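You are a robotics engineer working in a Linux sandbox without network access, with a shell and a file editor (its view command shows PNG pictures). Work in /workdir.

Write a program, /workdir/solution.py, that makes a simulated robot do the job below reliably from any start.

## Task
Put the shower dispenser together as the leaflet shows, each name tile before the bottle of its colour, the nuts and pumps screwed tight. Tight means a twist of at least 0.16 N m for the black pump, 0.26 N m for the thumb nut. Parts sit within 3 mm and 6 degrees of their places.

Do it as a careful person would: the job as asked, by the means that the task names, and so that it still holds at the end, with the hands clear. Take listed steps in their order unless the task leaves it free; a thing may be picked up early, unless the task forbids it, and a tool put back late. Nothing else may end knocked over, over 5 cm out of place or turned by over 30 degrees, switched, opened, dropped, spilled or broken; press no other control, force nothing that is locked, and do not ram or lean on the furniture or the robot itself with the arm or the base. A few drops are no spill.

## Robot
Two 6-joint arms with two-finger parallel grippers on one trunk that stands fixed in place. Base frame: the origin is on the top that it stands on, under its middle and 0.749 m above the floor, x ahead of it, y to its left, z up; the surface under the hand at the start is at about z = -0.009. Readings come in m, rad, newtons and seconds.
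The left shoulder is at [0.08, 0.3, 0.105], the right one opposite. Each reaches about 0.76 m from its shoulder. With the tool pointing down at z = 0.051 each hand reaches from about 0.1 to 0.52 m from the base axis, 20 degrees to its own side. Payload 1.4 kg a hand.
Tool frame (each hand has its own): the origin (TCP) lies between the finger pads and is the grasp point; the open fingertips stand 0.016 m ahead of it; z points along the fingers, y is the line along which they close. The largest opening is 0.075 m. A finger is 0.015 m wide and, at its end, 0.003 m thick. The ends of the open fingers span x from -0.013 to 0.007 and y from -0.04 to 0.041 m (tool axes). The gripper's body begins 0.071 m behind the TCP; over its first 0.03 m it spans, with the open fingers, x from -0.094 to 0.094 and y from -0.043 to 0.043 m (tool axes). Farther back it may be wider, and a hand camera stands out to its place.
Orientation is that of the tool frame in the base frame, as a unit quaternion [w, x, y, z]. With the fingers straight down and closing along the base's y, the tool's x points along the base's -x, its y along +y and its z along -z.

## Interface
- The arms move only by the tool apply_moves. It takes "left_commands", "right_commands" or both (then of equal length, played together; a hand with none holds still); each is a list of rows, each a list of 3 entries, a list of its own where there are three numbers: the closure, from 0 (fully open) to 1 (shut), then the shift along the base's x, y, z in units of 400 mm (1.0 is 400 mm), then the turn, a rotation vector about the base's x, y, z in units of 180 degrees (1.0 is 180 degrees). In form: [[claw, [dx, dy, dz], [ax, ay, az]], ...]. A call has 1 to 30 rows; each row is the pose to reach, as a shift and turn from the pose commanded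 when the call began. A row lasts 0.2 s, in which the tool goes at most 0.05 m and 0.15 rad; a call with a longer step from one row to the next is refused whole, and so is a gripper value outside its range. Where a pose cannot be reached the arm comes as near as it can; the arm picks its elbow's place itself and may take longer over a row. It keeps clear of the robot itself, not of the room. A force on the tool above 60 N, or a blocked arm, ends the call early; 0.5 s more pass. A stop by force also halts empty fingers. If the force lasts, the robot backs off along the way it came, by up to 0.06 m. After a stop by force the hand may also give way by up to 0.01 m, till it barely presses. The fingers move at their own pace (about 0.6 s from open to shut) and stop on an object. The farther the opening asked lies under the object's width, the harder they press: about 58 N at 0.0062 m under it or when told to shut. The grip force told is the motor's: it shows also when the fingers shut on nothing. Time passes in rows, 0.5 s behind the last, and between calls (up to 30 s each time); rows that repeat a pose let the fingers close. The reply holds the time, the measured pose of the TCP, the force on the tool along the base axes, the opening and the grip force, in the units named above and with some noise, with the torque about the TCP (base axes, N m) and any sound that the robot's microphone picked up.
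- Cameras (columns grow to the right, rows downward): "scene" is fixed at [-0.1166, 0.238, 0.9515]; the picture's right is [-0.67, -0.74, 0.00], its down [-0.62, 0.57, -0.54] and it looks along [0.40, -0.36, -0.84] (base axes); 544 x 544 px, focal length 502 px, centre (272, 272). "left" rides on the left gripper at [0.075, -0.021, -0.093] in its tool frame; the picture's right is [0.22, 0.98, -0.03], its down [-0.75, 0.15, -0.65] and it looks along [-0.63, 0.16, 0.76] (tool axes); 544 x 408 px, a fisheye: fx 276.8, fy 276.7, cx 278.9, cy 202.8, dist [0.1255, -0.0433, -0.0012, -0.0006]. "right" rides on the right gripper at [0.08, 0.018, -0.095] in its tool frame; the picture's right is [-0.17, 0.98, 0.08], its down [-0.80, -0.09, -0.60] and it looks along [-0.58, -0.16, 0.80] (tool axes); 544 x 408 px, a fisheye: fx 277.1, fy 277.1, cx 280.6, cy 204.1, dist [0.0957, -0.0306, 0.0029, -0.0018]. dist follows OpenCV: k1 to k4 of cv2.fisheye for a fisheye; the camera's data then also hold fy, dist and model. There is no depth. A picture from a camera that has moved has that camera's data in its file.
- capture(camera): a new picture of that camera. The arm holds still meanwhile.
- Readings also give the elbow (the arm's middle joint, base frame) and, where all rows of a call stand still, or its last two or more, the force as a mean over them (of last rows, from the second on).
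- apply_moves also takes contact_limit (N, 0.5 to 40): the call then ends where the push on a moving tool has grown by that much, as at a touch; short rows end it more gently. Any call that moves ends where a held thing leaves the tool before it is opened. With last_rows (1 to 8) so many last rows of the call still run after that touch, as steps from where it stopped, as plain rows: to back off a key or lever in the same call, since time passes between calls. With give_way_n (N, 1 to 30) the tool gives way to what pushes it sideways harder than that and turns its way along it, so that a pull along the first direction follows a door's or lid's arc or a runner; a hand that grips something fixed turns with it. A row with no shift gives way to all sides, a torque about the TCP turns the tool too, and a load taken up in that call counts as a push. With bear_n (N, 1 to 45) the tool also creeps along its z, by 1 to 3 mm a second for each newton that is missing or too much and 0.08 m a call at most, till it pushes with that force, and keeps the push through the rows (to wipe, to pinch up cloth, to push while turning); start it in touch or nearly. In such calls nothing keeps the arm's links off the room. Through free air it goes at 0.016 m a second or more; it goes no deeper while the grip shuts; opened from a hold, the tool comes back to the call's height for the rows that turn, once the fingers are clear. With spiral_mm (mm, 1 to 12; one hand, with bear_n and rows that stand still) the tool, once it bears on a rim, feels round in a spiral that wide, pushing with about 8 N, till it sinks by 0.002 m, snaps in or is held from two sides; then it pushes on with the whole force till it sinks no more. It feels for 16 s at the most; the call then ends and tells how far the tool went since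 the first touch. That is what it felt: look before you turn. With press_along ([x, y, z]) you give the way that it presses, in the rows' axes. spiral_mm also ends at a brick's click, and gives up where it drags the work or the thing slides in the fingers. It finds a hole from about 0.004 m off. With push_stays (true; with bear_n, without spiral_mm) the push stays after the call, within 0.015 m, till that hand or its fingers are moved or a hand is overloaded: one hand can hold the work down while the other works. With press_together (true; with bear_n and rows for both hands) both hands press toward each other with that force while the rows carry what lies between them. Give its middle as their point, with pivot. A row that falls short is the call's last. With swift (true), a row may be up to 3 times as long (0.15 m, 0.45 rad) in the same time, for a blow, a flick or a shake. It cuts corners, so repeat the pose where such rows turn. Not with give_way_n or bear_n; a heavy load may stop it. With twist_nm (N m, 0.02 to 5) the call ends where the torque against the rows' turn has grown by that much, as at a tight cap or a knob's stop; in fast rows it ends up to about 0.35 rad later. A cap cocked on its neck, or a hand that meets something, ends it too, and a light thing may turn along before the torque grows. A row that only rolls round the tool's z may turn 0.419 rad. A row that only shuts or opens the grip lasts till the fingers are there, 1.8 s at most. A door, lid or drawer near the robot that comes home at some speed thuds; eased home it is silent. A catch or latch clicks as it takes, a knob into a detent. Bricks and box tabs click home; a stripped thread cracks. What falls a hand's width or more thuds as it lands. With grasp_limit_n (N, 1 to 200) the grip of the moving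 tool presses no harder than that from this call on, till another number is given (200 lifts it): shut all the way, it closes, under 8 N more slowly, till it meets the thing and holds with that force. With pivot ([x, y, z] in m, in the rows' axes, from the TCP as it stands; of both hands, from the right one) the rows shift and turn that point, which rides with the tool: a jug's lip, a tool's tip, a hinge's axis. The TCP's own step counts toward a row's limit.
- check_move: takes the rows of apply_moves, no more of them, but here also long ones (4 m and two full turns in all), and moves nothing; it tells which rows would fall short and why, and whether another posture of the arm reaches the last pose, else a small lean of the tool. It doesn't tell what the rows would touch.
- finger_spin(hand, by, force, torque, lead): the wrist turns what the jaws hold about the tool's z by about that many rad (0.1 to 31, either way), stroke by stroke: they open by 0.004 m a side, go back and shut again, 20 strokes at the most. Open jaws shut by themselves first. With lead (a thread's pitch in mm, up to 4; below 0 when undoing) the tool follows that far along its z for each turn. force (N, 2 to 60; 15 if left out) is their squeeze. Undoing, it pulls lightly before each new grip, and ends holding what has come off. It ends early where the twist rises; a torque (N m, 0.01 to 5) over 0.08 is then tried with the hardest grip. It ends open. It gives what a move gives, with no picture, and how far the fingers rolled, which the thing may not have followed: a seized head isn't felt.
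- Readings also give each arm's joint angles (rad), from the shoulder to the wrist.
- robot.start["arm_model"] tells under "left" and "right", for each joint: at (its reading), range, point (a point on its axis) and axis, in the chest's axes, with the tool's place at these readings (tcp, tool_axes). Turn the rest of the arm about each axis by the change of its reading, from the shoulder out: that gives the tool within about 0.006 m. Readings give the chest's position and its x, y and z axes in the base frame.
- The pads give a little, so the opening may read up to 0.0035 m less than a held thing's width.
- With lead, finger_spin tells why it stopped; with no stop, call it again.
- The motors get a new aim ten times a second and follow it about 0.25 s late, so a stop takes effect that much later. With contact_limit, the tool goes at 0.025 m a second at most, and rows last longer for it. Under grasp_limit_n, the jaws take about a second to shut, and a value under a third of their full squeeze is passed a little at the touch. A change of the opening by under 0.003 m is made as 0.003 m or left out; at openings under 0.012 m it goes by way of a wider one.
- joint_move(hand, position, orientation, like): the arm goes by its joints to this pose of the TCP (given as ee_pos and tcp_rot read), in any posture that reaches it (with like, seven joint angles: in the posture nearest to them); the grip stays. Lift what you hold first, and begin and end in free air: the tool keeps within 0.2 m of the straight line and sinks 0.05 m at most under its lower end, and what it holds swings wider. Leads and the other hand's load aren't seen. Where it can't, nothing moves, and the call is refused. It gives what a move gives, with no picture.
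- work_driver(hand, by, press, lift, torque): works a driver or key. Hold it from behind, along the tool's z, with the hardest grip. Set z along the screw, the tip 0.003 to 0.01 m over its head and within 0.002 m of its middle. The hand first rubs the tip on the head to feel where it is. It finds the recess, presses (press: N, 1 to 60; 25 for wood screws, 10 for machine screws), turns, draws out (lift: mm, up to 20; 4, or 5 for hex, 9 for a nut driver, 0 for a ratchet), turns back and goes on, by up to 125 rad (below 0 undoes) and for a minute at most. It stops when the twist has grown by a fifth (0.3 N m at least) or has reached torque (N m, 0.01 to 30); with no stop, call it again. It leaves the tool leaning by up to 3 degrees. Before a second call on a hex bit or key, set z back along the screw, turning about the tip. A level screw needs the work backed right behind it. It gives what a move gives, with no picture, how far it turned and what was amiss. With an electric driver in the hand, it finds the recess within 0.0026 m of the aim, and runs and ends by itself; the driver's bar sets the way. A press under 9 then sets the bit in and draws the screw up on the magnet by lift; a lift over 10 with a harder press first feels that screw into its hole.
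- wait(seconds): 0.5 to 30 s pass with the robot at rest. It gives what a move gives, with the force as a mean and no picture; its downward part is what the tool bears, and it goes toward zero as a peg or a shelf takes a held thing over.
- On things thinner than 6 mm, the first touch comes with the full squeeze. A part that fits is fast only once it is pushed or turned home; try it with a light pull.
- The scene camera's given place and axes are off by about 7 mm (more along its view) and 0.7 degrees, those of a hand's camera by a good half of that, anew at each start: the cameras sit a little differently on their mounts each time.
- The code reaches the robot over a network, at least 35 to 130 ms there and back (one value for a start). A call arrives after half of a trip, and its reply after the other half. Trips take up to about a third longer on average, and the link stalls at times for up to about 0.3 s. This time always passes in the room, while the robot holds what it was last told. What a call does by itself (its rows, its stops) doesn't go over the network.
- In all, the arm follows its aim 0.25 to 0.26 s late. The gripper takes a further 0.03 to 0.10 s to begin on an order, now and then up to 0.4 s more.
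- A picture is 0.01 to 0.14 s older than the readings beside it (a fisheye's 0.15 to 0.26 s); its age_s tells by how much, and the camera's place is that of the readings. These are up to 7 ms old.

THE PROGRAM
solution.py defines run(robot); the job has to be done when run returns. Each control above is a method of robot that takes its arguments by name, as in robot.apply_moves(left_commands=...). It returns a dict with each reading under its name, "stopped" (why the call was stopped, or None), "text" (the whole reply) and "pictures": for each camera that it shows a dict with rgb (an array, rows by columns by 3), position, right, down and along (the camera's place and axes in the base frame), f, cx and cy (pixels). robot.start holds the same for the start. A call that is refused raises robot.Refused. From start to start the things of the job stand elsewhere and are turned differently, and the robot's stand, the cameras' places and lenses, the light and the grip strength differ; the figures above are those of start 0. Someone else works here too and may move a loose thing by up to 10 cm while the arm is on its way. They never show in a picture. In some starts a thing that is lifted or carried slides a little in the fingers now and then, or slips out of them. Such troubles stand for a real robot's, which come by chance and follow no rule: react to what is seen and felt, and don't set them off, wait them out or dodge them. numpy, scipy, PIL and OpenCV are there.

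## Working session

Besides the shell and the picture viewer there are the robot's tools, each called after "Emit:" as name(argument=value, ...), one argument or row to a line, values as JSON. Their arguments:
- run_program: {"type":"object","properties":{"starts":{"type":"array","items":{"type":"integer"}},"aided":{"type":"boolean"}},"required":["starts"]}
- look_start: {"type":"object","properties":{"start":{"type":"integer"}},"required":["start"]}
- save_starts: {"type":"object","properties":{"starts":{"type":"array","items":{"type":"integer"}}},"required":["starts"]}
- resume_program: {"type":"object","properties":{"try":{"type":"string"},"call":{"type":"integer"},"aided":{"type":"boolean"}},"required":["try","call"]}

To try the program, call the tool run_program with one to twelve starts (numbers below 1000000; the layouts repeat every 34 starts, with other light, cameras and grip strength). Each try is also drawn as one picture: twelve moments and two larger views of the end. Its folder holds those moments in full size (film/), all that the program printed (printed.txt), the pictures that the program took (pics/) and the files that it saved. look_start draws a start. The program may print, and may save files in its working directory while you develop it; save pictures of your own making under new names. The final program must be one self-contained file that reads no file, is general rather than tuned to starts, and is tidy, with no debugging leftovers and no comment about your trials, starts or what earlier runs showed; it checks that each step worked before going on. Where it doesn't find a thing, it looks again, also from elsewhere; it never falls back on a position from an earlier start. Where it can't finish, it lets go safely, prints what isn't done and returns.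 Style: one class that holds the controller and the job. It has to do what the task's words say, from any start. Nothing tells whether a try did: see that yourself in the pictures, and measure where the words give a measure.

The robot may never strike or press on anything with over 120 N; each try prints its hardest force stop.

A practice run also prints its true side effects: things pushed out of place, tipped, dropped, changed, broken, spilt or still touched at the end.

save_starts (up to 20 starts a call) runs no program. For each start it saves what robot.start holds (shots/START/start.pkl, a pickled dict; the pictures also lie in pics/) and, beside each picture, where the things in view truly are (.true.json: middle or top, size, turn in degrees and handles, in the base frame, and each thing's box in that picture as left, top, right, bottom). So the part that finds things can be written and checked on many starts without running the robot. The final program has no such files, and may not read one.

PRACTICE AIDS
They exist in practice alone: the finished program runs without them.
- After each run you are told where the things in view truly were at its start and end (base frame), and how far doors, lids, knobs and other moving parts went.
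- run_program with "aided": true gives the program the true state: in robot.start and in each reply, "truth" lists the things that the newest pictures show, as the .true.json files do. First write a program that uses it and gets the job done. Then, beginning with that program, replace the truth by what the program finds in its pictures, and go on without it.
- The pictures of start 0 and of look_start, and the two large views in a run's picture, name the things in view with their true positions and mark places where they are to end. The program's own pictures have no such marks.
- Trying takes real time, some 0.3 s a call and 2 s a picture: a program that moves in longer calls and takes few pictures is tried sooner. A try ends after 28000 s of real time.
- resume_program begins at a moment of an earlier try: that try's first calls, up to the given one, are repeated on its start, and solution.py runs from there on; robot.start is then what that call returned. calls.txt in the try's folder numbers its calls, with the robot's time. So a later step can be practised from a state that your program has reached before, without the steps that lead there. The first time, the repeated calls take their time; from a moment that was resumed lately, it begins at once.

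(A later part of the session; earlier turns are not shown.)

Emit:
run_program(
  starts=[113,114,115,116,117,118,119,120,121,122,123,124],
  aided=false,
)

```text
start 113: the program ran to its end; ended at 3475 s after 1689 calls; force stops 0; side effects: none; picture: runs/045_start113/film.png
truly, at the start (base frame, m): orange bottle middle [0.407, 0.018, 0.061], turned 149.0 degrees; orange name tile middle [0.302, 0.045, 0.018], turned 140.0 degrees; cream bottle middle [0.455, -0.291, 0.061], turned -169.0 degrees; cream name tile middle [0.188, 0.142, 0.018], turned 140.0 degrees; teal bottle middle [0.366, 0.108, 0.061], turned -61.0 degrees; teal name tile middle [0.245, 0.094, 0.018], turned 140.0 degrees; locking bar middle [0.181, -0.156, 0.014], turned 97.0 degrees; black pump middle [0.172, -0.446, 0.012], turned 157.0 degrees; black pump middle [0.141, -0.633, 0.016], turned -171.0 degrees; black pump middle [0.265, -0.519, 0.008], turned -101.0 degrees; thumb nut middle [0.176, -0.61, 0.003], turned -170.0 degrees; thumb nut middle [0.469, -0.436, 0.003], turned 17.0 degrees; dispenser stand middle [0.345, -0.213, 0.06], turned -84.0 degrees; pump holder middle [0.33, -0.502, 0.045], turned -95.0 degrees; leaflet middle [0.61, -0.176, 0.137], turned -85.0 degrees; tile holder middle [0.245, 0.094, 0.004], turned -40.0 degrees
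truly, at the end (base frame, m): orange bottle middle [0.33, -0.119, 0.069], turned 81.0 degrees; orange name tile middle [0.275, -0.111, 0.028], turned 82.0 degrees; cream bottle middle [0.319, -0.193, 0.069], turned 172.0 degrees; cream name tile middle [0.264, -0.184, 0.028], turned 80.0 degrees; teal bottle middle [0.308, -0.267, 0.069], turned -8.0 degrees; teal name tile middle [0.253, -0.259, 0.028], turned 82.0 degrees; locking bar middle [0.318, -0.193, 0.112], turned -98.0 degrees; black pump middle [0.336, -0.123, 0.101], turned 53.0 degrees; black pump middle [0.32, -0.2, 0.101], turned 12.0 degrees; thumb nut middle [0.338, -0.065, 0.122], turned 34.0 degrees; thumb nut middle [0.3, -0.32, 0.122], turned -46.0 degrees; dispenser stand middle [0.303, -0.19, 0.06], turned -98.0 degrees; pump holder middle [0.33, -0.502, 0.045], turned -95.0 degrees
A nut is tight after 6.36 turns.
A nut is tight after 6.38 turns.
A pump is tight after 2.26 turns.
Mishap: something keeps the fingers from the pump
A pump is tight after 2.25 turns.
A pump is tight after 2.26 turns.
The dispenser is assembled.

start 114: the program ran to its end; ended at 3502 s after 1534 calls; force stops 0; side effects: none; picture: runs/045_start114/film.png
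truly, at the start (base frame, m): orange bottle middle [0.353, 0.245, 0.065], turned -26.0 degrees; cream bottle middle [0.344, 0.338, 0.065], turned 106.0 degrees; cream name tile middle [0.168, 0.416, 0.023], turned -86.0 degrees; teal bottle middle [0.446, 0.376, 0.065], turned -82.0 degrees; teal name tile middle [0.17, 0.342, 0.023], turned 92.0 degrees; locking bar middle [0.138, 0.051, 0.018], turned 89.0 degrees; black pump middle [0.349, -0.284, 0.012], turned 140.0 degrees; black pump middle [0.226, -0.412, 0.019], turned -108.0 degrees; thumb nut middle [0.402, 0.021, 0.007], turned 40.0 degrees; thumb nut middle [0.029, -0.169, 0.007], turned 171.0 degrees; pump holder middle [0.258, -0.339, 0.049], turned -113.0 degrees; tile holder middle [0.17, 0.342, 0.008], turned -88.0 degrees; leaflet middle [0.569, -0.078, 0.134], turned -77.0 degrees; dispenser stand middle [0.3, -0.04, 0.064], turned -87.0 degrees; bar rest middle [0.133, 0.051, 0.007], turned -87.0 degrees
truly, at the end (base frame, m): orange bottle middle [0.312, 0.036, 0.073], turned -89.0 degrees; orange name tile middle [0.257, 0.034, 0.033], turned 92.0 degrees; locking bar middle [0.315, -0.038, 0.115], turned 92.0 degrees; black pump middle [0.321, -0.042, 0.104], turned 65.0 degrees; black pump middle [0.318, 0.032, 0.104], turned 58.0 degrees; black pump middle [0.322, -0.117, 0.104], turned 49.0 degrees; thumb nut middle [0.319, -0.167, 0.126], turned -177.0 degrees; thumb nut middle [0.31, 0.09, 0.126], turned -9.0 degrees; pump holder middle [0.258, -0.339, 0.049], turned -113.0 degrees; tile holder middle [0.171, 0.342, 0.008], turned -88.0 degrees
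A nut is tight after 6.39 turns.
Mishap: the nut is not where it was
A nut is tight after 6.36 turns.
A pump is tight after 2.30 turns.
A pump is tight after 2.31 turns.
A pump is tight after 2.29 turns.
The dispenser is assembled.

start 115: the program ran to its end; ended at 4061 s after 1863 calls; force stops 0; side effects: none; picture: runs/045_start115/film.png
truly, at the start (base frame, m): orange bottle middle [0.212, 0.225, 0.059], turned 102.0 degrees; orange name tile middle [0.371, 0.161, 0.016], turned 96.0 degrees; cream bottle middle [0.085, 0.119, 0.059], turned 86.0 degrees; cream name tile middle [0.379, 0.086, 0.016], turned 96.0 degrees; teal bottle middle [0.103, -0.166, 0.059], turned 179.0 degrees; teal name tile middle [0.362, 0.236, 0.016], turned 96.0 degrees; locking bar middle [0.228, -0.166, 0.009], turned 89.0 degrees; black pump middle [0.423, -0.308, 0.014], turned 16.0 degrees; black pump middle [0.451, -0.175, 0.007], turned 60.0 degrees; black pump middle [0.242, -0.58, 0.005], turned 165.0 degrees; thumb nut middle [0.369, -0.318, 0.0], turned 10.0 degrees; thumb nut middle [0.195, -0.422, 0.0], turned -151.0 degrees; tile holder middle [0.371, 0.161, 0.0], turned -84.0 degrees; dispenser stand middle [0.33, -0.148, 0.058], turned -93.0 degrees; pump holder middle [0.367, -0.508, 0.098], turned 106.0 degrees; bar rest middle [0.224, -0.168, -0.001], turned -91.0 degrees
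truly, at the end (base frame, m): orange bottle middle [0.348, -0.064, 0.067], turned -11.0 degrees; orange name tile middle [0.293, -0.054, 0.026], turned 79.0 degrees; cream bottle middle [0.335, -0.138, 0.067], turned -11.0 degrees; cream name tile middle [0.28, -0.127, 0.026], turned 80.0 degrees; teal bottle middle [0.321, -0.212, 0.067], turned -100.0 degrees; teal name tile middle [0.266, -0.202, 0.026], turned 80.0 degrees; locking bar middle [0.336, -0.138, 0.11], turned -100.0 degrees; black pump middle [0.341, -0.143, 0.099], turned 51.0 degrees; black pump middle [0.355, -0.067, 0.099], turned 66.0 degrees; black pump middle [0.324, -0.218, 0.099], turned 29.0 degrees; thumb nut middle [0.359, -0.009, 0.121], turned 9.0 degrees; thumb nut middle [0.311, -0.267, 0.121], turned -109.0 degrees; pump holder middle [0.367, -0.508, 0.098], turned 106.0 degrees
A nut is tight after 6.68 turns.
A nut is tight after 6.68 turns.
A pump is tight after 2.26 turns.
A pump is tight after 2.26 turns.
A pump is tight after 2.26 turns.
The dispenser is assembled.

start 116: the program ran to its end; ended at 3268 s after 1518 calls; force stops 0; side effects: none; picture: runs/045_start116/film.png
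truly, at the start (base frame, m): orange bottle middle [0.255, 0.217, 0.056], turned -7.0 degrees; orange name tile middle [0.317, -0.015, 0.015], turned 89.0 degrees; cream bottle middle [0.412, 0.035, 0.056], turned -69.0 degrees; cream name tile middle [0.318, 0.127, 0.015], turned 89.0 degrees; teal bottle middle [0.13, 0.014, 0.056], turned 137.0 degrees; teal name tile middle [0.317, 0.056, 0.015], turned 89.0 degrees; locking bar middle [0.179, -0.191, 0.01], turned 93.0 degrees; black pump middle [0.495, -0.303, 0.004], turned -18.0 degrees; black pump middle [0.468, -0.365, 0.012], turned -42.0 degrees; black pump middle [0.202, -0.428, 0.013], turned -167.0 degrees; thumb nut middle [0.433, -0.283, 0.0], turned -31.0 degrees; thumb nut middle [0.27, -0.624, 0.0], turned 110.0 degrees; dispenser stand middle [0.329, -0.216, 0.055], turned -88.0 degrees; pump holder middle [0.42, -0.516, 0.093], turned 120.0 degrees; leaflet middle [0.651, -0.251, 0.126], turned -88.0 degrees; bar rest middle [0.184, -0.191, 0.0], turned -67.0 degrees
truly, at the end (base frame, m): orange bottle middle [0.335, -0.142, 0.063], turned -3.0 degrees; orange name tile middle [0.281, -0.139, 0.024], turned 86.0 degrees; cream bottle middle [0.33, -0.213, 0.063], turned -94.0 degrees; cream name tile middle [0.277, -0.21, 0.024], turned 87.0 degrees; teal bottle middle [0.326, -0.285, 0.063], turned 177.0 degrees; teal name tile middle [0.272, -0.282, 0.024], turned -93.0 degrees; locking bar middle [0.331, -0.213, 0.104], turned -94.0 degrees; black pump middle [0.327, -0.219, 0.094], turned -26.0 degrees; black pump middle [0.336, -0.149, 0.094], turned 13.0 degrees; black pump middle [0.328, -0.291, 0.094], turned 24.0 degrees; thumb nut middle [0.337, -0.09, 0.114], turned 155.0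 degrees; thumb nut middle [0.322, -0.337, 0.114], turned -136.0 degrees; pump holder middle [0.42, -0.516, 0.093], turned 120.0 degrees; dispenser stand middle [0.315, -0.212, 0.055], turned -93.0 degrees
A nut is tight after 6.80 turns.
A nut is tight after 6.79 turns.
A pump is tight after 2.43 turns.
A pump is tight after 2.43 turns.
A pump is tight after 2.43 turns.
The dispenser is assembled.

start 117: the program ran to its end; ended at 3648 s after 1682 calls; force stops 0; side effects: none; picture: runs/045_start117/film.png
truly, at the start (base frame, m): orange bottle middle [0.452, 0.09, 0.063], turned 84.0 degrees; orange name tile middle [0.339, 0.329, 0.016], turned -112.0 degrees; cream bottle middle [0.539, 0.209, 0.063], turned 100.0 degrees; cream name tile middle [0.307, 0.254, 0.016], turned 69.0 degrees; teal bottle middle [0.145, -0.021, 0.063], turned -20.0 degrees; teal name tile middle [0.276, 0.179, 0.016], turned 68.0 degrees; locking bar middle [0.237, -0.114, 0.009], turned -85.0 degrees; black pump middle [0.404, -0.439, 0.013], turned 124.0 degrees; black pump middle [0.502, -0.26, 0.013], turned -64.0 degrees; thumb nut middle [0.483, -0.065, 0.0], turned -134.0 degrees; thumb nut middle [0.17, -0.338, 0.0], turned 12.0 degrees; pump holder middle [0.318, -0.426, 0.105], turned -92.0 degrees; tile holder middle [0.307, 0.254, 0.0], turned -112.0 degrees; dispenser stand middle [0.366, -0.117, 0.062], turned -95.0 degrees; bar rest middle [0.237, -0.115, -0.002], turned -87.0 degrees; leaflet middle [0.618, -0.099, 0.119], turned -84.0 degrees
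truly, at the end (base frame, m): orange bottle middle [0.39, -0.037, 0.072], turned -6.0 degrees; orange name tile middle [0.329, -0.032, 0.027], turned -96.0 degrees; cream bottle middle [0.382, -0.118, 0.072], turned 83.0 degrees; cream name tile middle [0.322, -0.113, 0.027], turned 85.0 degrees; teal bottle middle [0.374, -0.199, 0.072], turned -6.0 degrees; teal name tile middle [0.313, -0.193, 0.027], turned 84.0 degrees; locking bar middle [0.382, -0.119, 0.118], turned 85.0 degrees; black pump middle [0.396, -0.033, 0.106], turned 120.0 degrees; black pump middle [0.389, -0.116, 0.106], turned 103.0 degrees; black pump middle [0.381, -0.202, 0.106], turned 65.0 degrees; thumb nut middle [0.368, -0.258, 0.129], turned -78.0 degrees; pump holder middle [0.318, -0.426, 0.105], turned -92.0 degrees; tile holder middle [0.308, 0.255, 0.0], turned -112.0 degrees
A nut is tight after 5.59 turns.
A nut is tight after 5.58 turns.
A pump is tight after 2.16 turns.
A pump is tight after 2.16 turns.
A pump is tight after 2.16 turns.
The dispenser is assembled.

start 118: the program ran to its end; ended at 3380 s after 1614 calls; force stops 0; side effects: none; picture: runs/045_start118/film.png
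truly, at the start (base frame, m): orange bottle middle [0.359, 0.56, 0.054], turned 99.0 degrees; orange name tile middle [0.147, 0.588, 0.014], turned -81.0 degrees; cream bottle middle [0.302, 0.501, 0.054], turned -19.0 degrees; cream name tile middle [0.158, 0.519, 0.014], turned -81.0 degrees; teal bottle middle [0.375, 0.399, 0.054], turned -2.0 degrees; teal name tile middle [0.169, 0.449, 0.014], turned 99.0 degrees; locking bar middle [0.166, 0.257, 0.008], turned 89.0 degrees; black pump middle [0.248, -0.073, 0.012], turned 147.0 degrees; black pump middle [0.364, -0.198, 0.003], turned 92.0 degrees; black pump middle [0.351, 0.047, 0.014], turned 22.0 degrees; thumb nut middle [0.049, 0.071, -0.001], turned 56.0 degrees; thumb nut middle [0.15, -0.173, -0.001], turned 77.0 degrees; dispenser stand middle [0.313, 0.189, 0.053], turned -73.0 degrees; pump holder middle [0.346, -0.09, 0.039], turned -84.0 degrees; leaflet middle [0.613, 0.187, 0.127], turned -86.0 degrees; bar rest middle [0.166, 0.257, -0.001], turned -91.0 degrees
truly, at the end (base frame, m): orange bottle middle [0.3, 0.269, 0.062], turned 0.0 degrees; orange name tile middle [0.247, 0.269, 0.023], turned 89.0 degrees; cream bottle middle [0.299, 0.199, 0.062], turned -90.0 degrees; cream name tile middle [0.246, 0.199, 0.023], turned 90.0 degrees; teal bottle middle [0.299, 0.128, 0.062], turned -91.0 degrees; teal name tile middle [0.246, 0.128, 0.023], turned 90.0 degrees; locking bar middle [0.3, 0.198, 0.102], turned -90.0 degrees; black pump middle [0.297, 0.205, 0.092], turned -164.0 degrees; black pump middle [0.301, 0.134, 0.092], turned 159.0 degrees; black pump middle [0.301, 0.276, 0.092], turned 174.0 degrees; thumb nut middle [0.298, 0.076, 0.112], turned -17.0 degrees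; thumb nut middle [0.3, 0.321, 0.112], turned -69.0 degrees; dispenser stand middle [0.284, 0.199, 0.053], turned -90.0 degrees; bar rest middle [0.166, 0.257, -0.001], turned -91.0 degrees
A nut is tight after 6.40 turns.
Mishap: the nut is not where it was
A nut is tight after 6.38 turns.
A pump is tight after 2.00 turns.
A pump is tight after 2.00 turns.
A pump is tight after 2.00 turns.
The dispenser is assembled.

start 119: the program ran to its end; ended at 3224 s after 1515 calls; force stops 0; side effects: none; picture: runs/045_start119/film.png
truly, at the start (base frame, m): orange bottle middle [0.42, 0.125, 0.06], turned -109.0 degrees; orange name tile middle [0.272, 0.075, 0.018], turned -84.0 degrees; cream bottle middle [0.438, -0.036, 0.06], turned -75.0 degrees; cream name tile middle [0.279, 0.003, 0.018], turned 96.0 degrees; teal bottle middle [0.111, 0.158, 0.06], turned 145.0 degrees; teal name tile middle [0.265, 0.147, 0.018], turned -84.0 degrees; locking bar middle [0.163, -0.219, 0.012], turned -99.0 degrees; black pump middle [0.4, -0.443, 0.008], turned 23.0 degrees; black pump middle [0.119, -0.524, 0.008], turned -133.0 degrees; black pump middle [0.317, -0.366, 0.017], turned 5.0 degrees; thumb nut middle [0.4, -0.332, 0.003], turned 93.0 degrees; thumb nut middle [0.239, -0.379, 0.003], turned -125.0 degrees; dispenser stand middle [0.293, -0.202, 0.059], turned -96.0 degrees; leaflet middle [0.586, -0.267, 0.137], turned -95.0 degrees; pump holder middle [0.296, -0.504, 0.044], turned -96.0 degrees; tile holder middle [0.272, 0.075, 0.004], turned -84.0 degrees
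truly, at the end (base frame, m): orange bottle middle [0.318, -0.127, 0.068], turned 169.0 degrees; orange name tile middle [0.265, -0.117, 0.028], turned -101.0 degrees; cream bottle middle [0.304, -0.198, 0.068], turned -102.0 degrees; cream name tile middle [0.251, -0.189, 0.028], turned 79.0 degrees; teal bottle middle [0.289, -0.269, 0.068], turned 77.0 degrees; teal name tile middle [0.236, -0.259, 0.028], turned -101.0 degrees; locking bar middle [0.303, -0.198, 0.109], turned 78.0 degrees; black pump middle [0.3, -0.192, 0.098], turned -153.0 degrees; black pump middle [0.316, -0.12, 0.098], turned -162.0 degrees; black pump middle [0.287, -0.263, 0.098], turned -165.0 degrees; thumb nut middle [0.279, -0.321, 0.119], turned 75.0 degrees; thumb nut middle [0.328, -0.075, 0.119], turned 74.0 degrees; dispenser stand middle [0.288, -0.195, 0.059], turned -101.0 degrees; pump holder middle [0.296, -0.504, 0.044], turned -96.0 degrees; bar rest middle [0.159, -0.219, 0.003], turned -97.0 degrees
A nut is tight after 5.24 turns.
A nut is tight after 5.24 turns.
A pump is tight after 1.79 turns.
A pump is tight after 1.80 turns.
A pump is tight after 1.78 turns.
The dispenser is assembled.

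start 120: the program ran to its end; ended at 3355 s after 1532 calls; force stops 0; side effects: none; picture: runs/045_start120/film.png
truly, at the start (base frame, m): orange bottle middle [0.103, 0.145, 0.064], turned -148.0 degrees; orange name tile middle [0.292, 0.144, 0.02], turned -101.0 degrees; cream bottle middle [0.376, 0.032, 0.064], turned -8.0 degrees; cream name tile middle [0.306, 0.22, 0.02], turned 79.0 degrees; teal bottle middle [0.399, 0.154, 0.064], turned 106.0 degrees; teal name tile middle [0.277, 0.068, 0.02], turned -101.0 degrees; locking bar middle [0.179, -0.17, 0.014], turned 77.0 degrees; black pump middle [0.092, -0.124, 0.023], turned -126.0 degrees; black pump middle [0.206, -0.443, 0.009], turned -150.0 degrees; black pump middle [0.182, -0.511, 0.017], turned 8.0 degrees; thumb nut middle [0.426, -0.477, 0.004], turned -106.0 degrees; thumb nut middle [0.376, -0.499, 0.004], turned -110.0 degrees; leaflet middle [0.52, -0.222, 0.136], turned -92.0 degrees; dispenser stand middle [0.317, -0.169, 0.063], turned -93.0 degrees; tile holder middle [0.292, 0.144, 0.005], turned -101.0 degrees; pump holder middle [0.291, -0.51, 0.048], turned -71.0 degrees
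truly, at the end (base frame, m): orange bottle middle [0.334, -0.092, 0.073], turned 177.0 degrees; orange name tile middle [0.277, -0.09, 0.03], turned -93.0 degrees; cream bottle middle [0.33, -0.168, 0.073], turned 87.0 degrees; cream name tile middle [0.273, -0.166, 0.03], turned 87.0 degrees; teal bottle middle [0.327, -0.245, 0.073], turned 87.0 degrees; teal name tile middle [0.269, -0.242, 0.03], turned -93.0 degrees; locking bar middle [0.331, -0.169, 0.117], turned -92.0 degrees; black pump middle [0.325, -0.238, 0.105], turned -162.0 degrees; black pump middle [0.335, -0.085, 0.105], turned 172.0 degrees; black pump middle [0.329, -0.161, 0.105], turned -175.0 degrees; thumb nut middle [0.336, -0.035, 0.127], turned 73.0 degrees; leaflet middle [0.52, -0.222, 0.136], turned -92.0 degrees; pump holder middle [0.291, -0.51, 0.048], turned -71.0 degrees; dispenser stand middle [0.314, -0.168, 0.063], turned -93.0 degrees
A nut is tight after 5.79 turns.
A nut is tight after 5.81 turns.
A pump is tight after 1.89 turns.
A pump is tight after 1.90 turns.
A pump is tight after 1.87 turns.
The dispenser is assembled.

start 121: the program ran to its end; ended at 3690 s after 1664 calls; force stops 0; side effects: none; picture: runs/045_start121/film.png
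truly, at the start (base frame, m): orange bottle middle [0.289, 0.543, 0.064], turned -13.0 degrees; orange name tile middle [0.194, 0.589, 0.017], turned 98.0 degrees; cream bottle middle [0.463, 0.555, 0.064], turned -104.0 degrees; cream name tile middle [0.183, 0.669, 0.017], turned 98.0 degrees; teal bottle middle [0.117, 0.523, 0.064], turned -78.0 degrees; teal name tile middle [0.205, 0.509, 0.017], turned 98.0 degrees; locking bar middle [0.188, 0.288, 0.009], turned 94.0 degrees; black pump middle [0.182, -0.093, 0.015], turned 120.0 degrees; black pump middle [0.126, 0.125, 0.007], turned 155.0 degrees; black pump middle [0.255, 0.062, 0.016], turned 76.0 degrees; thumb nut middle [0.454, 0.065, 0.001], turned 73.0 degrees; thumb nut middle [0.301, -0.137, 0.001], turned -93.0 degrees; dispenser stand middle [0.295, 0.295, 0.063], turned -83.0 degrees; leaflet middle [0.584, 0.268, 0.12], turned -87.0 degrees; bar rest middle [0.191, 0.287, -0.001], turned -86.0 degrees; pump holder middle [0.363, -0.019, 0.047], turned -65.0 degrees
truly, at the end (base frame, m): orange bottle middle [0.299, 0.379, 0.073], turned 96.0 degrees; orange name tile middle [0.239, 0.371, 0.028], turned 97.0 degrees; cream bottle middle [0.309, 0.299, 0.073], turned -174.0 degrees; cream name tile middle [0.25, 0.291, 0.028], turned -83.0 degrees; teal bottle middle [0.319, 0.218, 0.073], turned -174.0 degrees; teal name tile middle [0.26, 0.21, 0.028], turned 97.0 degrees; locking bar middle [0.309, 0.297, 0.119], turned 97.0 degrees; black pump middle [0.325, 0.224, 0.107], turned 138.0 degrees; black pump middle [0.315, 0.305, 0.107], turned 139.0 degrees; black pump middle [0.307, 0.379, 0.107], turned 88.0 degrees; thumb nut middle [0.292, 0.438, 0.13], turned 63.0 degrees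; thumb nut middle [0.327, 0.16, 0.13], turned 165.0 degrees; dispenser stand middle [0.292, 0.297, 0.063], turned -83.0 degrees; bar rest middle [0.191, 0.287, -0.001], turned -86.0 degrees
A nut is tight after 7.29 turns.
Mishap: the nut is not where it was
A nut is tight after 7.31 turns.
A pump is tight after 2.14 turns.
Mishap: something keeps the fingers from the pump
A pump is tight after 2.14 turns.
A pump is tight after 2.10 turns.
The dispenser is assembled.

start 122: the program ran to its end; ended at 3443 s after 1643 calls; force stops 0; side effects: none; picture: runs/045_start122/film.png
truly, at the start (base frame, m): orange bottle middle [0.31, 0.475, 0.058], turned 87.0 degrees; orange name tile middle [0.144, 0.5, 0.016], turned -94.0 degrees; cream bottle middle [0.423, 0.122, 0.058], turned -14.0 degrees; cream name tile middle [0.149, 0.575, 0.016], turned 86.0 degrees; teal bottle middle [0.344, 0.603, 0.058], turned -164.0 degrees; teal name tile middle [0.138, 0.426, 0.016], turned -94.0 degrees; locking bar middle [0.176, 0.2, 0.009], turned 87.0 degrees; black pump middle [0.197, -0.173, 0.005], turned -9.0 degrees; black pump middle [0.275, -0.129, 0.006], turned -75.0 degrees; black pump middle [0.387, -0.216, 0.009], turned -111.0 degrees; thumb nut middle [0.347, -0.259, 0.0], turned 104.0 degrees; thumb nut middle [0.438, 0.05, 0.0], turned -145.0 degrees; dispenser stand middle [0.338, 0.22, 0.057], turned -103.0 degrees; pump holder middle [0.322, -0.08, 0.042], turned -104.0 degrees; leaflet middle [0.639, 0.228, 0.136], turned -88.0 degrees; bar rest middle [0.172, 0.202, -0.001], turned -96.0 degrees
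truly, at the end (base frame, m): orange bottle middle [0.373, 0.293, 0.066], turned 156.0 degrees; orange name tile middle [0.322, 0.315, 0.025], turned -113.0 degrees; cream bottle middle [0.344, 0.224, 0.066], turned -22.0 degrees; cream name tile middle [0.293, 0.245, 0.025], turned 67.0 degrees; teal bottle middle [0.315, 0.155, 0.066], turned -114.0 degrees; teal name tile middle [0.264, 0.177, 0.025], turned 67.0 degrees; locking bar middle [0.343, 0.224, 0.109], turned -113.0 degrees; black pump middle [0.35, 0.219, 0.098], turned 52.0 degrees; black pump middle [0.317, 0.148, 0.098], turned 14.0 degrees; black pump middle [0.379, 0.289, 0.098], turned 61.0 degrees; thumb nut middle [0.294, 0.105, 0.119], turned 6.0 degrees; dispenser stand middle [0.329, 0.23, 0.057], turned -113.0 degrees
A nut is tight after 6.28 turns.
A nut is tight after 6.27 turns.
A pump is tight after 2.36 turns.
A pump is tight after 2.37 turns.
A pump is tight after 2.35 turns.
The dispenser is assembled.

start 123: the program ran to its end; ended at 4174 s after 1899 calls; force stops 0; side effects: none; picture: runs/045_start123/film.png
truly, at the start (base frame, m): orange bottle middle [0.417, 0.483, 0.061], turned -39.0 degrees; orange name tile middle [0.309, 0.301, 0.02], turned 99.0 degrees; cream bottle middle [0.076, 0.461, 0.061], turned 121.0 degrees; cream name tile middle [0.298, 0.371, 0.02], turned 99.0 degrees; teal bottle middle [0.419, 0.176, 0.061], turned 115.0 degrees; teal name tile middle [0.286, 0.441, 0.02], turned 99.0 degrees; locking bar middle [0.194, 0.094, 0.016], turned 93.0 degrees; black pump middle [0.171, -0.067, 0.021], turned 171.0 degrees; black pump middle [0.194, -0.267, 0.014], turned -122.0 degrees; black pump middle [0.245, -0.102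, 0.023], turned -48.0 degrees; thumb nut middle [0.118, -0.007, 0.006], turned 43.0 degrees; thumb nut middle [0.204, -0.077, 0.006], turned -144.0 degrees; pump holder middle [0.351, -0.249, 0.046], turned -109.0 degrees; tile holder middle [0.298, 0.371, 0.006], turned -81.0 degrees; dispenser stand middle [0.3, 0.1, 0.06], turned -89.0 degrees; leaflet middle [0.603, 0.163, 0.136], turned -93.0 degrees
truly, at the end (base frame, m): orange bottle middle [0.325, 0.181, 0.068], turned 159.0 degrees; orange name tile middle [0.275, 0.2, 0.03], turned 69.0 degrees; cream bottle middle [0.299, 0.115, 0.068], turned -22.0 degrees; cream name tile middle [0.25, 0.134, 0.03], turned 69.0 degrees; teal bottle middle [0.274, 0.049, 0.068], turned -20.0 degrees; teal name tile middle [0.224, 0.068, 0.03], turned 68.0 degrees; locking bar middle [0.3, 0.115, 0.109], turned 69.0 degrees; black pump middle [0.306, 0.112, 0.098], turned 65.0 degrees; black pump middle [0.329, 0.187, 0.098], turned 144.0 degrees; thumb nut middle [0.343, 0.23, 0.119], turned -6.0 degrees; pump holder middle [0.351, -0.249, 0.046], turned -109.0 degrees; tile holder middle [0.299, 0.374, 0.006], turned -79.0 degrees
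Mishap: a bar is nowhere to be seen
A nut is tight after 6.67 turns.
A nut is tight after 6.64 turns.
A pump is tight after 2.20 turns.
A pump is tight after 2.20 turns.
A pump is tight after 2.20 turns.
The dispenser is assembled.

start 124: the program ran to its end; ended at 4122 s after 1997 calls; force stops 0; side effects: none; picture: runs/045_start124/film.png
truly, at the start (base frame, m): orange bottle middle [0.277, 0.194, 0.06], turned -55.0 degrees; orange name tile middle [0.196, 0.107, 0.021], turned 122.0 degrees; cream bottle middle [0.166, -0.097, 0.06], turned 173.0 degrees; cream name tile middle [0.233, 0.049, 0.021], turned -58.0 degrees; teal bottle middle [0.45, -0.18, 0.06], turned 66.0 degrees; teal name tile middle [0.159, 0.166, 0.021], turned -58.0 degrees; locking bar middle [0.251, -0.198, 0.016], turned 97.0 degrees; black pump middle [0.35, -0.672, 0.019], turned -55.0 degrees; black pump middle [0.311, -0.39, 0.019], turned -58.0 degrees; black pump middle [0.491, -0.242, 0.019], turned -58.0 degrees; thumb nut middle [0.171, -0.309, 0.006], turned -5.0 degrees; thumb nut middle [0.335, -0.404, 0.006], turned -142.0 degrees; dispenser stand middle [0.353, -0.215, 0.059], turned -84.0 degrees; bar rest middle [0.246, -0.199, 0.006], turned -86.0 degrees; pump holder middle [0.445, -0.553, 0.096], turned 118.0 degrees; tile holder middle [0.196, 0.107, 0.007], turned -58.0 degrees
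truly, at the end (base frame, m): orange bottle middle [0.343, -0.132, 0.068], turned 104.0 degrees; orange name tile middle [0.331, -0.082, 0.03], turned 14.0 degrees; cream bottle middle [0.276, -0.148, 0.068], turned 13.0 degrees; cream name tile middle [0.265, -0.098, 0.03], turned 13.0 degrees; teal bottle middle [0.21, -0.164, 0.068], turned 14.0 degrees; teal name tile middle [0.197, -0.114, 0.03], turned 14.0 degrees; locking bar middle [0.275, -0.148, 0.107], turned -166.0 degrees; black pump middle [0.208, -0.157, 0.097], turned -162.0 degrees; black pump middle [0.339, -0.127, 0.097], turned -138.0 degrees; black pump middle [0.282, -0.152, 0.097], turned 57.0 degrees; thumb nut middle [0.393, -0.119, 0.117], turned -83.0 degrees; thumb nut middle [0.16, -0.177, 0.117], turned -60.0 degrees; dispenser stand middle [0.273, -0.134, 0.059], turned -166.0 degrees
Mishap: the stand is not where it was
A nut is tight after 5.70 turns.
A nut is tight after 5.60 turns.
Mishap: something keeps the fingers from the pump
A pump is tight after 1.72 turns.
A pump is tight after 1.73 turns.
A pump is tight after 1.72 turns.
The dispenser is assembled.
```

```bash
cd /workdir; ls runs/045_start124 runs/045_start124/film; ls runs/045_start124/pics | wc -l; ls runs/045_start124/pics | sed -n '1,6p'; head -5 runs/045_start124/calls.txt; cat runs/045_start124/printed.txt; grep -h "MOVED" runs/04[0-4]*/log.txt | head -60
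```

```text
runs/045_start124:
calls.txt
film
film.png
pics
printed.txt
solution.py

runs/045_start124/film:
00_0s.png
01_79s.png
02_160s.png
03_376s.png
04_721s.png
05_1096s.png
06_1357s.png
07_1857s.png
08_2549s.png
09_3302s.png
10_3663s.png
11_4122s.png
810
000_left.json
000_left.png
000_right.json
000_right.png
000_scene.json
000_scene.png
1 4.2 s apply_moves
2 8.1 s apply_moves
3 14.7 s apply_moves
4 16.2 s apply_moves
5 16.4 s capture
Mishap: the stand is not where it was
A nut is tight after 5.70 turns.
A nut is tight after 5.60 turns.
Mishap: something keeps the fingers from the pump
A pump is tight after 1.72 turns.
A pump is tight after 1.73 turns.
A pump is tight after 1.72 turns.
The dispenser is assembled.
   MOVED dispenser stand (0.316, -0.154, 0.061) [0.312, -0.152, 0.061] call 549
   MOVED bar rest (0.211, -0.247, 0.007) [0.205, -0.245, 0.007] call 1433
   MOVED pump holder (0.373, -0.615, 0.096) [0.365, -0.63, 0.103] call 978
   MOVED pump holder (0.365, -0.63, 0.103) [0.373, -0.615, 0.096] call 980
   MOVED pump holder (0.495, -0.457, 0.041) [0.487, -0.458, 0.041] call 1067
   MOVED dispenser stand (0.293, 0.066, 0.058) [0.295, 0.07, 0.058] call 1030
   MOVED dispenser stand (0.295, 0.07, 0.058) [0.29, 0.071, 0.058] call 1044
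   MOVED dispenser stand (0.291, 0.073, 0.058) [0.295, 0.076, 0.058] call 1348
   MOVED dispenser stand (0.337, -0.193, 0.062) [0.343, -0.195, 0.062] call 1702
   MOVED bar rest (0.194, 0.243, 0.006) [0.162, 0.228, 0.006] call 266
   MOVED pump holder (0.315, -0.081, 0.053) [0.319, -0.086, 0.053] call 763
   MOVED bar rest (0.246, -0.199, 0.006) [0.249, -0.196, 0.007] call 532
   MOVED bar rest (0.219, 0.031, 0.003) [0.223, 0.011, 0.003] call 723
   MOVED bar rest (0.173, 0.202, -0.001) [0.124, 0.199, -0.001] call 263
   MOVED dispenser stand (0.301, 0.103, 0.06) [0.296, 0.104, 0.06] call 1534
   MOVED dispenser stand (0.276, 0.005, 0.057) [0.28, 0.004, 0.057] call 870
   MOVED dispenser stand (0.284, 0.004, 0.057) [0.288, 0.004, 0.057] call 878
   MOVED dispenser stand (0.321, 0.24, 0.069) [0.315, 0.238, 0.069] call 975
   MOVED dispenser stand (0.315, 0.238, 0.069) [0.31, 0.24, 0.069] call 1011
   MOVED dispenser stand (0.307, 0.241, 0.069) [0.311, 0.241, 0.071] call 1600
   MOVED dispenser stand (0.308, 0.241, 0.069) [0.331, 0.242, 0.084] call 1670
   MOVED dispenser stand (0.338, 0.242, 0.086) [0.309, 0.242, 0.069] call 1680
   MOVED dispenser stand (0.309, 0.242, 0.069) [0.333, 0.243, 0.084] call 1701
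   MOVED dispenser stand (0.337, 0.243, 0.086) [0.332, 0.243, 0.084] call 1710
   MOVED dispenser stand (0.332, 0.243, 0.084) [0.309, 0.242, 0.069] call 1711
   MOVED dispenser stand (0.33, -0.207, 0.06) [0.331, -0.201, 0.06] call 1377
   MOVED dispenser stand (0.331, -0.201, 0.06) [0.332, -0.197, 0.06] call 1388
   MOVED dispenser stand (0.332, -0.197, 0.06) [0.333, -0.192, 0.06] call 1401
   MOVED dispenser stand (0.339, 0.215, 0.058) [0.336, 0.219, 0.058] call 1468
   MOVED pump holder (0.496, -0.457, 0.041) [0.48, -0.461, 0.043] call 1151
```

View /workdir/runs/045_start124/film.png

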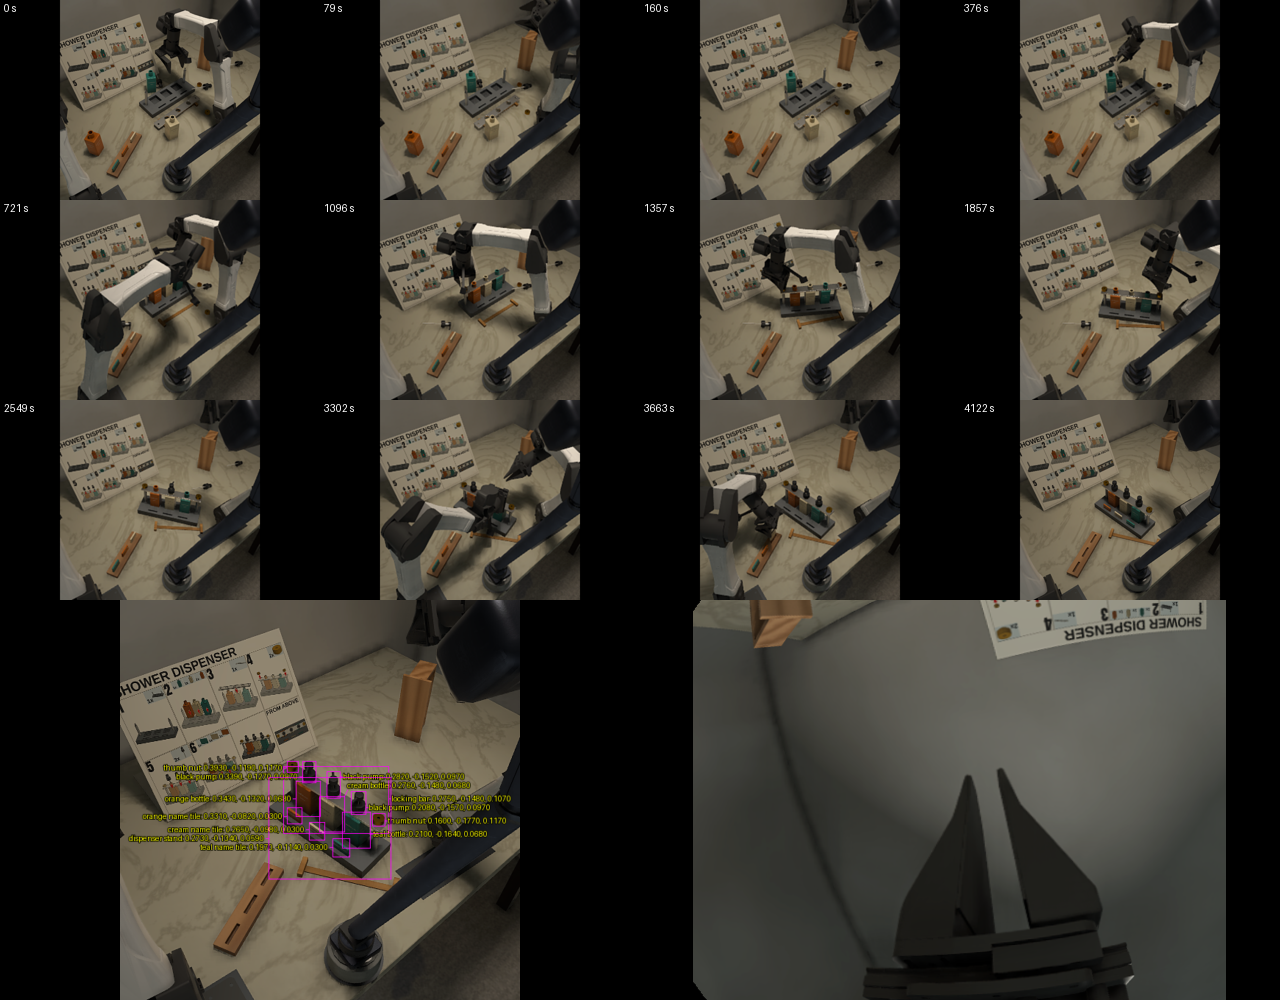

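```bash
cd /workdir && cat dev/offl.py dev/t_drift.py; cat runs/045_start124/pics/010_*.json; ls runs/045_start124/pics | sed -n '7,30p'; cat dev/harness.py
```

```text
from harness import *
def captures(run):
    C=[int(l.split()[0]) for l in open('/workdir/runs/%s/calls.txt'%run) if 'capture' in l]
    F=sorted(glob.glob('/workdir/runs/%s/pics/*.png'%run),key=lambda f:int(f.split('/')[-1].split('_')[0]))
    return dict(zip(C,F[-len(C):]))
def view_of(j,f,opening=.045):
    p=json.load(open(f[:-3]+'json'));p['rgb']=cv2.imread(f)[...,::-1];arm=j.arms['right' in f]
    v=make_view(p);r=joint_angles(arm.stated_base,v.pose@invert(arm.stated_camera))
    v.arm,v.opening,v.reading=arm,opening,r;v.pose=tool_pose(arm.base,r+error_terms(r,0)@arm.trim[JOINT_TRIMS])@arm.camera
    v.free,v.blockers=free_mask(v),[];return v
def plain(ck):
    j,n,T=load(ck);j.__class__=DispenserAssembly
    for a in j.arms: a.drag=0.
    for t in j.things:
        if not isinstance(t.failures,list): t.failures=[]
    return j,n,T
from offl import *
R=[]
for r in sys.argv[1:]:
  for d in sorted(glob.glob('/workdir/runs/%s_start*'%r)):
    run=d.split('/')[-1]
    try: a=load(run+'/ck_*_stock.pkl')[0];b=load(run+'/ck_*_end.pkl')[0]
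    except Exception: continue
    g=gap(a.stand.pose,b.stand.pose);R.append((abs(g[5])/DEG,length(g[:2])*1e3,run,a.scale))
R.sort(reverse=True);print(len(R));print('\n'.join('%.0f deg %.0f mm %s %.2f'%r for r in R[:12]))
007_left.json
007_left.png
009_left.json
009_left.png
012_left.json
012_left.png
015_left.json
015_left.png
017_left.json
017_left.png
020_left.json
020_left.png
023_left.json
023_left.png
025_left.json
025_left.png
028_left.json
028_left.png
031_left.json
031_left.png
033_left.json
033_left.png
036_left.json
036_left.png
from core import *
import traceback
class Rec:
    """robot proxy: counts calls, logs them to log.txt, keeps truth"""
    def __init__(s,r,n=0): s.r=r;s.start=r.start;s.Refused=r.Refused;s.n=n;s.T={};s.f=open('log.txt','a',buffering=1);s.note(r.start);s.clock=0
    def note(s,o):
        for t in o.get('truth') or []:
            for k in list(s.T):
                if k[0]==t['name'] and (t['name'] not in('black pump','thumb nut') or length(np.array(k[1])-t['centre'])<.02):
                    if length(np.array(k[1])-t['centre'])>.004 and any(w in k[0] for w in('holder','rest','leaflet','stand')): s.log('   MOVED',k[0],k[1],t['centre'],'call',s.n)
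                    del s.T[k]
        for t in o.get('truth') or []: s.T[t['name'],tuple(t['centre'])]=t
        if 'truth' in o: s.now=o['truth']
    def log(s,*a): print(*a,file=s.f)
    def __getattr__(s,k):
        def f(**kw):
            if os.path.exists('/workdir/STOP'): raise SystemExit
            s.n+=1
            try: o=getattr(s.r,k)(**kw)
            except s.Refused as e: s.log('   #%d REFUSED'%s.n,k,e);raise
            s.note(o);s.clock=o.get('clock',s.clock)
            x=[l for l in o.get('text','').split('\n') if l and not l.startswith(('left_','right_','clock','chest','left joints','right joints'))]
            x=[l for l in x if k!='capture' and not (l.startswith('Ran ') and len(l)<22) and 'joints allow' not in l and 'torque grew' not in l]
            if x: s.log('   #%d'%s.n,k,' | '.join(x)[:400])
            F=max(length(np.array(o.get(a+'_contact_force',[0.]))) for a in('left','right'))
            if F>14: s.log('   FORCE %.0f call %d'%(F,s.n))
            return o
        return f
def fmt(g): return '[%s | %s]'%(' '.join('%.1f'%x for x in g[:3]*1e3),' '.join('%.1f'%x for x in g[3:]/DEG))
class Job(DispenserAssembly):
    quick=False
    def log(s,*a): s.robot.log('%d t%.0f'%(s.robot.n,s.robot.clock),*a)
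    def save(s,tag,extra=None):
        r=s.robot;s.robot=None;s.reply={k:v for k,v in s.reply.items() if k!='pictures'};s.extra=extra
        pickle.dump((s,r.n,r.T),open('ck_%04d_%s.pkl'%(r.n,tag),'wb'));s.robot=r;s.extra=None
    def shot(s,view,things,tag):
        im=gam(cv2.resize(np.ascontiguousarray(view.rgb[...,::-1]),None,fx=1.5,fy=1.5,interpolation=cv2.INTER_CUBIC))
        for th in things:
            t=outline(view,th.shape,th.pose,s.besides(th))
            for p,a in zip(t.pixels,agreement(t)): cv2.circle(im,tuple(np.round((1.5*p+.25)*4).astype(int)),4,(0,int(255*a),int(255*(1-a))),-1,cv2.LINE_AA,2)
        cv2.imwrite('o_%04d_%s.jpg'%(s.robot.n,tag),im)
    def off(s,th):
        T=[t for t in getattr(s.robot,'now',[]) if KEY[th.kind] in t['name']]
        if not T: return ''
        t=min(T,key=lambda t:length(centre_of(th)[:2]-t['centre'][:2]));return 'true off %.0f tilt %.0f/%.0f'%(1e3*length(centre_of(th)[:2]-t['centre'][:2]),t['tilt'],np.arccos(min(th.pose[2,2],1))/DEG)
    def refit(s,views,thing,*a,**k):
        p=thing.pose;r=super().refit(views,thing,*a,**k)
        if 0<len(views)<4 and sys._getframe(1).f_code.co_name!='adopt':
            s.log('refit%d'%len(views),thing.kind,'%.2f'%r,fmt(gap(p,thing.pose)),s.off(thing))
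            for i,v in enumerate(views):
                if len(views)==1 or r<.5: s.shot(v,[thing],'refit%d'%i)
        return r
    def see_held(s,arm,views,*a):
        p=arm.part.pose;r=super().see_held(arm,views,*a);T=invert(arm.tool);s.log('held %.2f'%r,fmt(gap(T@p,T@arm.part.pose)))
        for v,tag in zip(views,('held','side')): s.shot(v,[t for t in s.things if t is s.stand or t.seat is not None or t is arm.part],tag)
        return r
    def fit_stand(s,views,*a):
        r=super().fit_stand(views,*a)
        if a[1][0]==.018: return r
        s.log('stand%d %.2f n%d'%(len(views),r.share,r.count),fmt(gap(s.stand.pose,r.pose)),'z %.1f'%(r.pose[2,3]*1e3))
        if r.share<.3 and r.count>60: p=s.stand.pose;s.set_stand(r.pose);s.shot(views[0],[t for t in s.things if t is s.stand or t.seat is not None],'stand');s.set_stand(p)
        return r
    def settle(s,arm,goal,tolerance=.001,point=0*Z,*a):
        n=s.robot.n;P=shift(*point);g=gap(goal@P,arm.tool@P);super().settle(arm,goal,tolerance,point,*a);s.log('settle',s.robot.n-n,fmt(g),'->',fmt(gap(goal@P,arm.tool@P)))
    def send(s,arm,aims,**k):
        q=arm.q;r=super().send(arm,aims,**k);who=sys._getframe(1).f_code.co_name
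        if who=='follow': who=sys._getframe(3).f_code.co_name
        if who in('settle','dip','glide'): pickle.dump((who,arm.name,arm.part.kind if arm.part else '',q,np.array(aims[-2]),np.array(aims[-1]),arm.q,s.sag(arm,q),s.robot.n),open('pulses.pkl','ab'))
        return r
    def over(s,arm,seat,tag,fresh=True):
        if fresh and s.robot.T: s.look(arm)
        s.log(tag,fmt(gap(seat,invert(s.stand.pose)@arm.part.pose)),s.truth(KEY[arm.part.kind],seat))
    def sight(s,arm,seat,*a):
        h=s.height_over(arm,seat)
        super().sight(arm,seat,*a);s.over(arm,seat,'OVER kin %.1f'%(h*1e3),False)
    def hover(s,*a): s.pecks+=1;super().hover(*a)
    pecks=0
    def peck(s,arm,seat,mouth,*a):
        s.pecks=0;r=super().peck(arm,seat,mouth,*a);s.log('PECK',arm.part.kind,'mouth %.1f'%(mouth*1e3),s.pecks,r);return r
    def insert(s,arm,*a):
        r=super().insert(arm,*a)
        if not r: s.log('RETRY',arm.part.kind)
        return r
    def take(s,m,*a):
        s.log('take' if hasattr(m,'angle') else 'TAKE',m.part.kind,m.arm.name,'cost %.1f lean %.0f w%.0f'%(m.cost,np.arctan2(m.grip[2,0],-m.grip[2,2])/DEG,m.width*1e3),m.part.pose[:3,3],'angle %.0f'%(m.angle/DEG) if hasattr(m,'angle') else 'spot %s'%m.spot[:2,3] if m.spot is not None else '')
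        if not hasattr(m,'angle'): s.save('take',m)
        super().take(m,*a);s.log('width %.1f of %.1f'%(m.arm.opening*1e3,m.width*1e3))
    def stroke(s,m):
        r=super().stroke(m);s.log('stroke',m.part.kind,'%.2f'%(m.part.turned/2/np.pi),'RESISTED'*r,s.truth(KEY[m.part.kind],m.part.seat));return r
    def screw(s,part):
        if s.quick and part.kind=='nut':
            m=s.plan_stroke(part,8);s.stroke(m);s.stroke(m);part.tight=part.inspected=True;return
        super().screw(part);s.log('TIGHT',part.kind,'%.2f'%(part.turned/2/np.pi))
    def sits(s,part):
        r=super().sits(part)
        if part.kind=='pump' and r: s.log('NOZZLE %.0f'%(yaw_of(part.seat)/DEG+90),s.truth(KEY[part.kind],part.seat))
        return r
    def fit_at_seat(s,views,part):
        f=super().fit_at_seat(views,part);S=invert(s.stand.pose);T=shift(z=part.shape.high[2]);s.log('ATSEAT',part.kind,len(views),'%.2f'%f.share,fmt(gap(S@part.pose@T,S@f.pose@T)));return f
    def confirm(s,part):
        seat=part.seat
        try: super().confirm(part)
        finally: s.log('SEATED' if part.seat is not None else 'UNSEATED',s.truth(KEY[part.kind],seat),'want foot %.0f'%(1e3*(seat[2,3]+part.shape.low[2])))
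    patience=3;skip=();mishaps=0
    def complete(s,kind):
        s.mishaps=0
        if kind in s.skip: return
        try: super().complete(kind)
        except (TimeoutError,RuntimeError):
            s.log('GIVEUP',kind)
            if kind in('bottle','bar'): raise RuntimeError('gave up')
            s.free_hands()
    def relocate_stand(s):
        s.mishaps+=1
        if s.mishaps>=s.patience: raise TimeoutError
        super().relocate_stand()
    def advance(s,kind):
        try: super().advance(kind)
        except Exception as e: s.log('MISHAP',kind,e,'@',' '.join(f.name for f in traceback.extract_tb(e.__traceback__) if f.filename.endswith('sol.py')));s.save('mishap');raise
    def free_hands(s):
        try: super().free_hands()
        except Exception as e: s.log('MISHAP free',e);s.save('mishap');raise
    def search(s,views,kind,*a):
        n=s.missing(kind);super().search(views,kind,*a)
        if n and (s.missing(kind) or s.stocked): s.log('SEARCH',kind,len(views),'missing',n,'->',s.missing(kind))
        if n and s.stocked and len(views)<42: s.save('search',views)
    drops=()
    def follow(s,arm,aims):
        key=arm.part and (arm.part.kind,len(s.fitted(arm.part.kind)))
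        if key in s.drops and sys._getframe(1).f_code.co_name=='travel' and len(aims)>2:
            s.drops.remove(key);n=np.random.default_rng().integers(1,max(2,int(.75*len(aims))))
            super().follow(arm,aims[:n]);s.log('DROP',key,'row %d/%d'%(n,len(aims)),arm.part.pose[:3,3])
            s.open_to(arm,arm.width+.008);s.robot.wait(seconds=.5);s.open_to(arm,0);aims=aims[n:]
        super().follow(arm,aims)
    stocked=False
    def take_stock(s):
        super().take_stock();s.stocked=True;s.save('stock');s.log('STOCK s=%.3f cpu %.0f'%(s.scale,time.process_time()),s.order,report(s,list(s.robot.T.values())) if s.robot.T else '')
    def run(s):
        try: super().run()
        finally: s.log('END cpu %.0f'%time.process_time(),{k:s.left_to_do(k) for k in SEATS if s.left_to_do(k)});s.save('end')
    def truth(s,name,seat):
        """true pose in the true stand's frame (mm), relative to the seat"""
        T=list(s.robot.T.values());st=[t for t in T if 'stand' in t['name']];N=[t for t in getattr(s.robot,'now',[]) if name in t['name']]
        if not st or not N: return ''
        st=st[0];S=invert(shift(*st['centre'][:2],st['foot_top_z'][0])@turn('z',st['yaw']*DEG)@shift(*seat[:2,3]));P=lambda t:apply(S,np.array([t['centre']]))[0,:2]
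        t=min(N,key=lambda t:length(P(t)));return '%s (%.0f %.0f) foot %.0f yaw %.0f tilt %.0f'%(t['name'].replace('name ',''),*P(t)*1e3,1e3*(t['foot_top_z'][0]-st['foot_top_z'][0]),t['yaw']-st['yaw'],t['tilt'])
def load(ck): return pickle.load(open(sorted(glob.glob('/workdir/runs/'+ck))[0],'rb'))
def begin(robot,ck=None):
    if ck is None: return Job(Rec(robot))
    j,n,T=load(ck);j.robot=Rec(robot,n);j.robot.T=T
    return jcat: 'runs/045_start124/pics/010_*.json': No such file or directory
```

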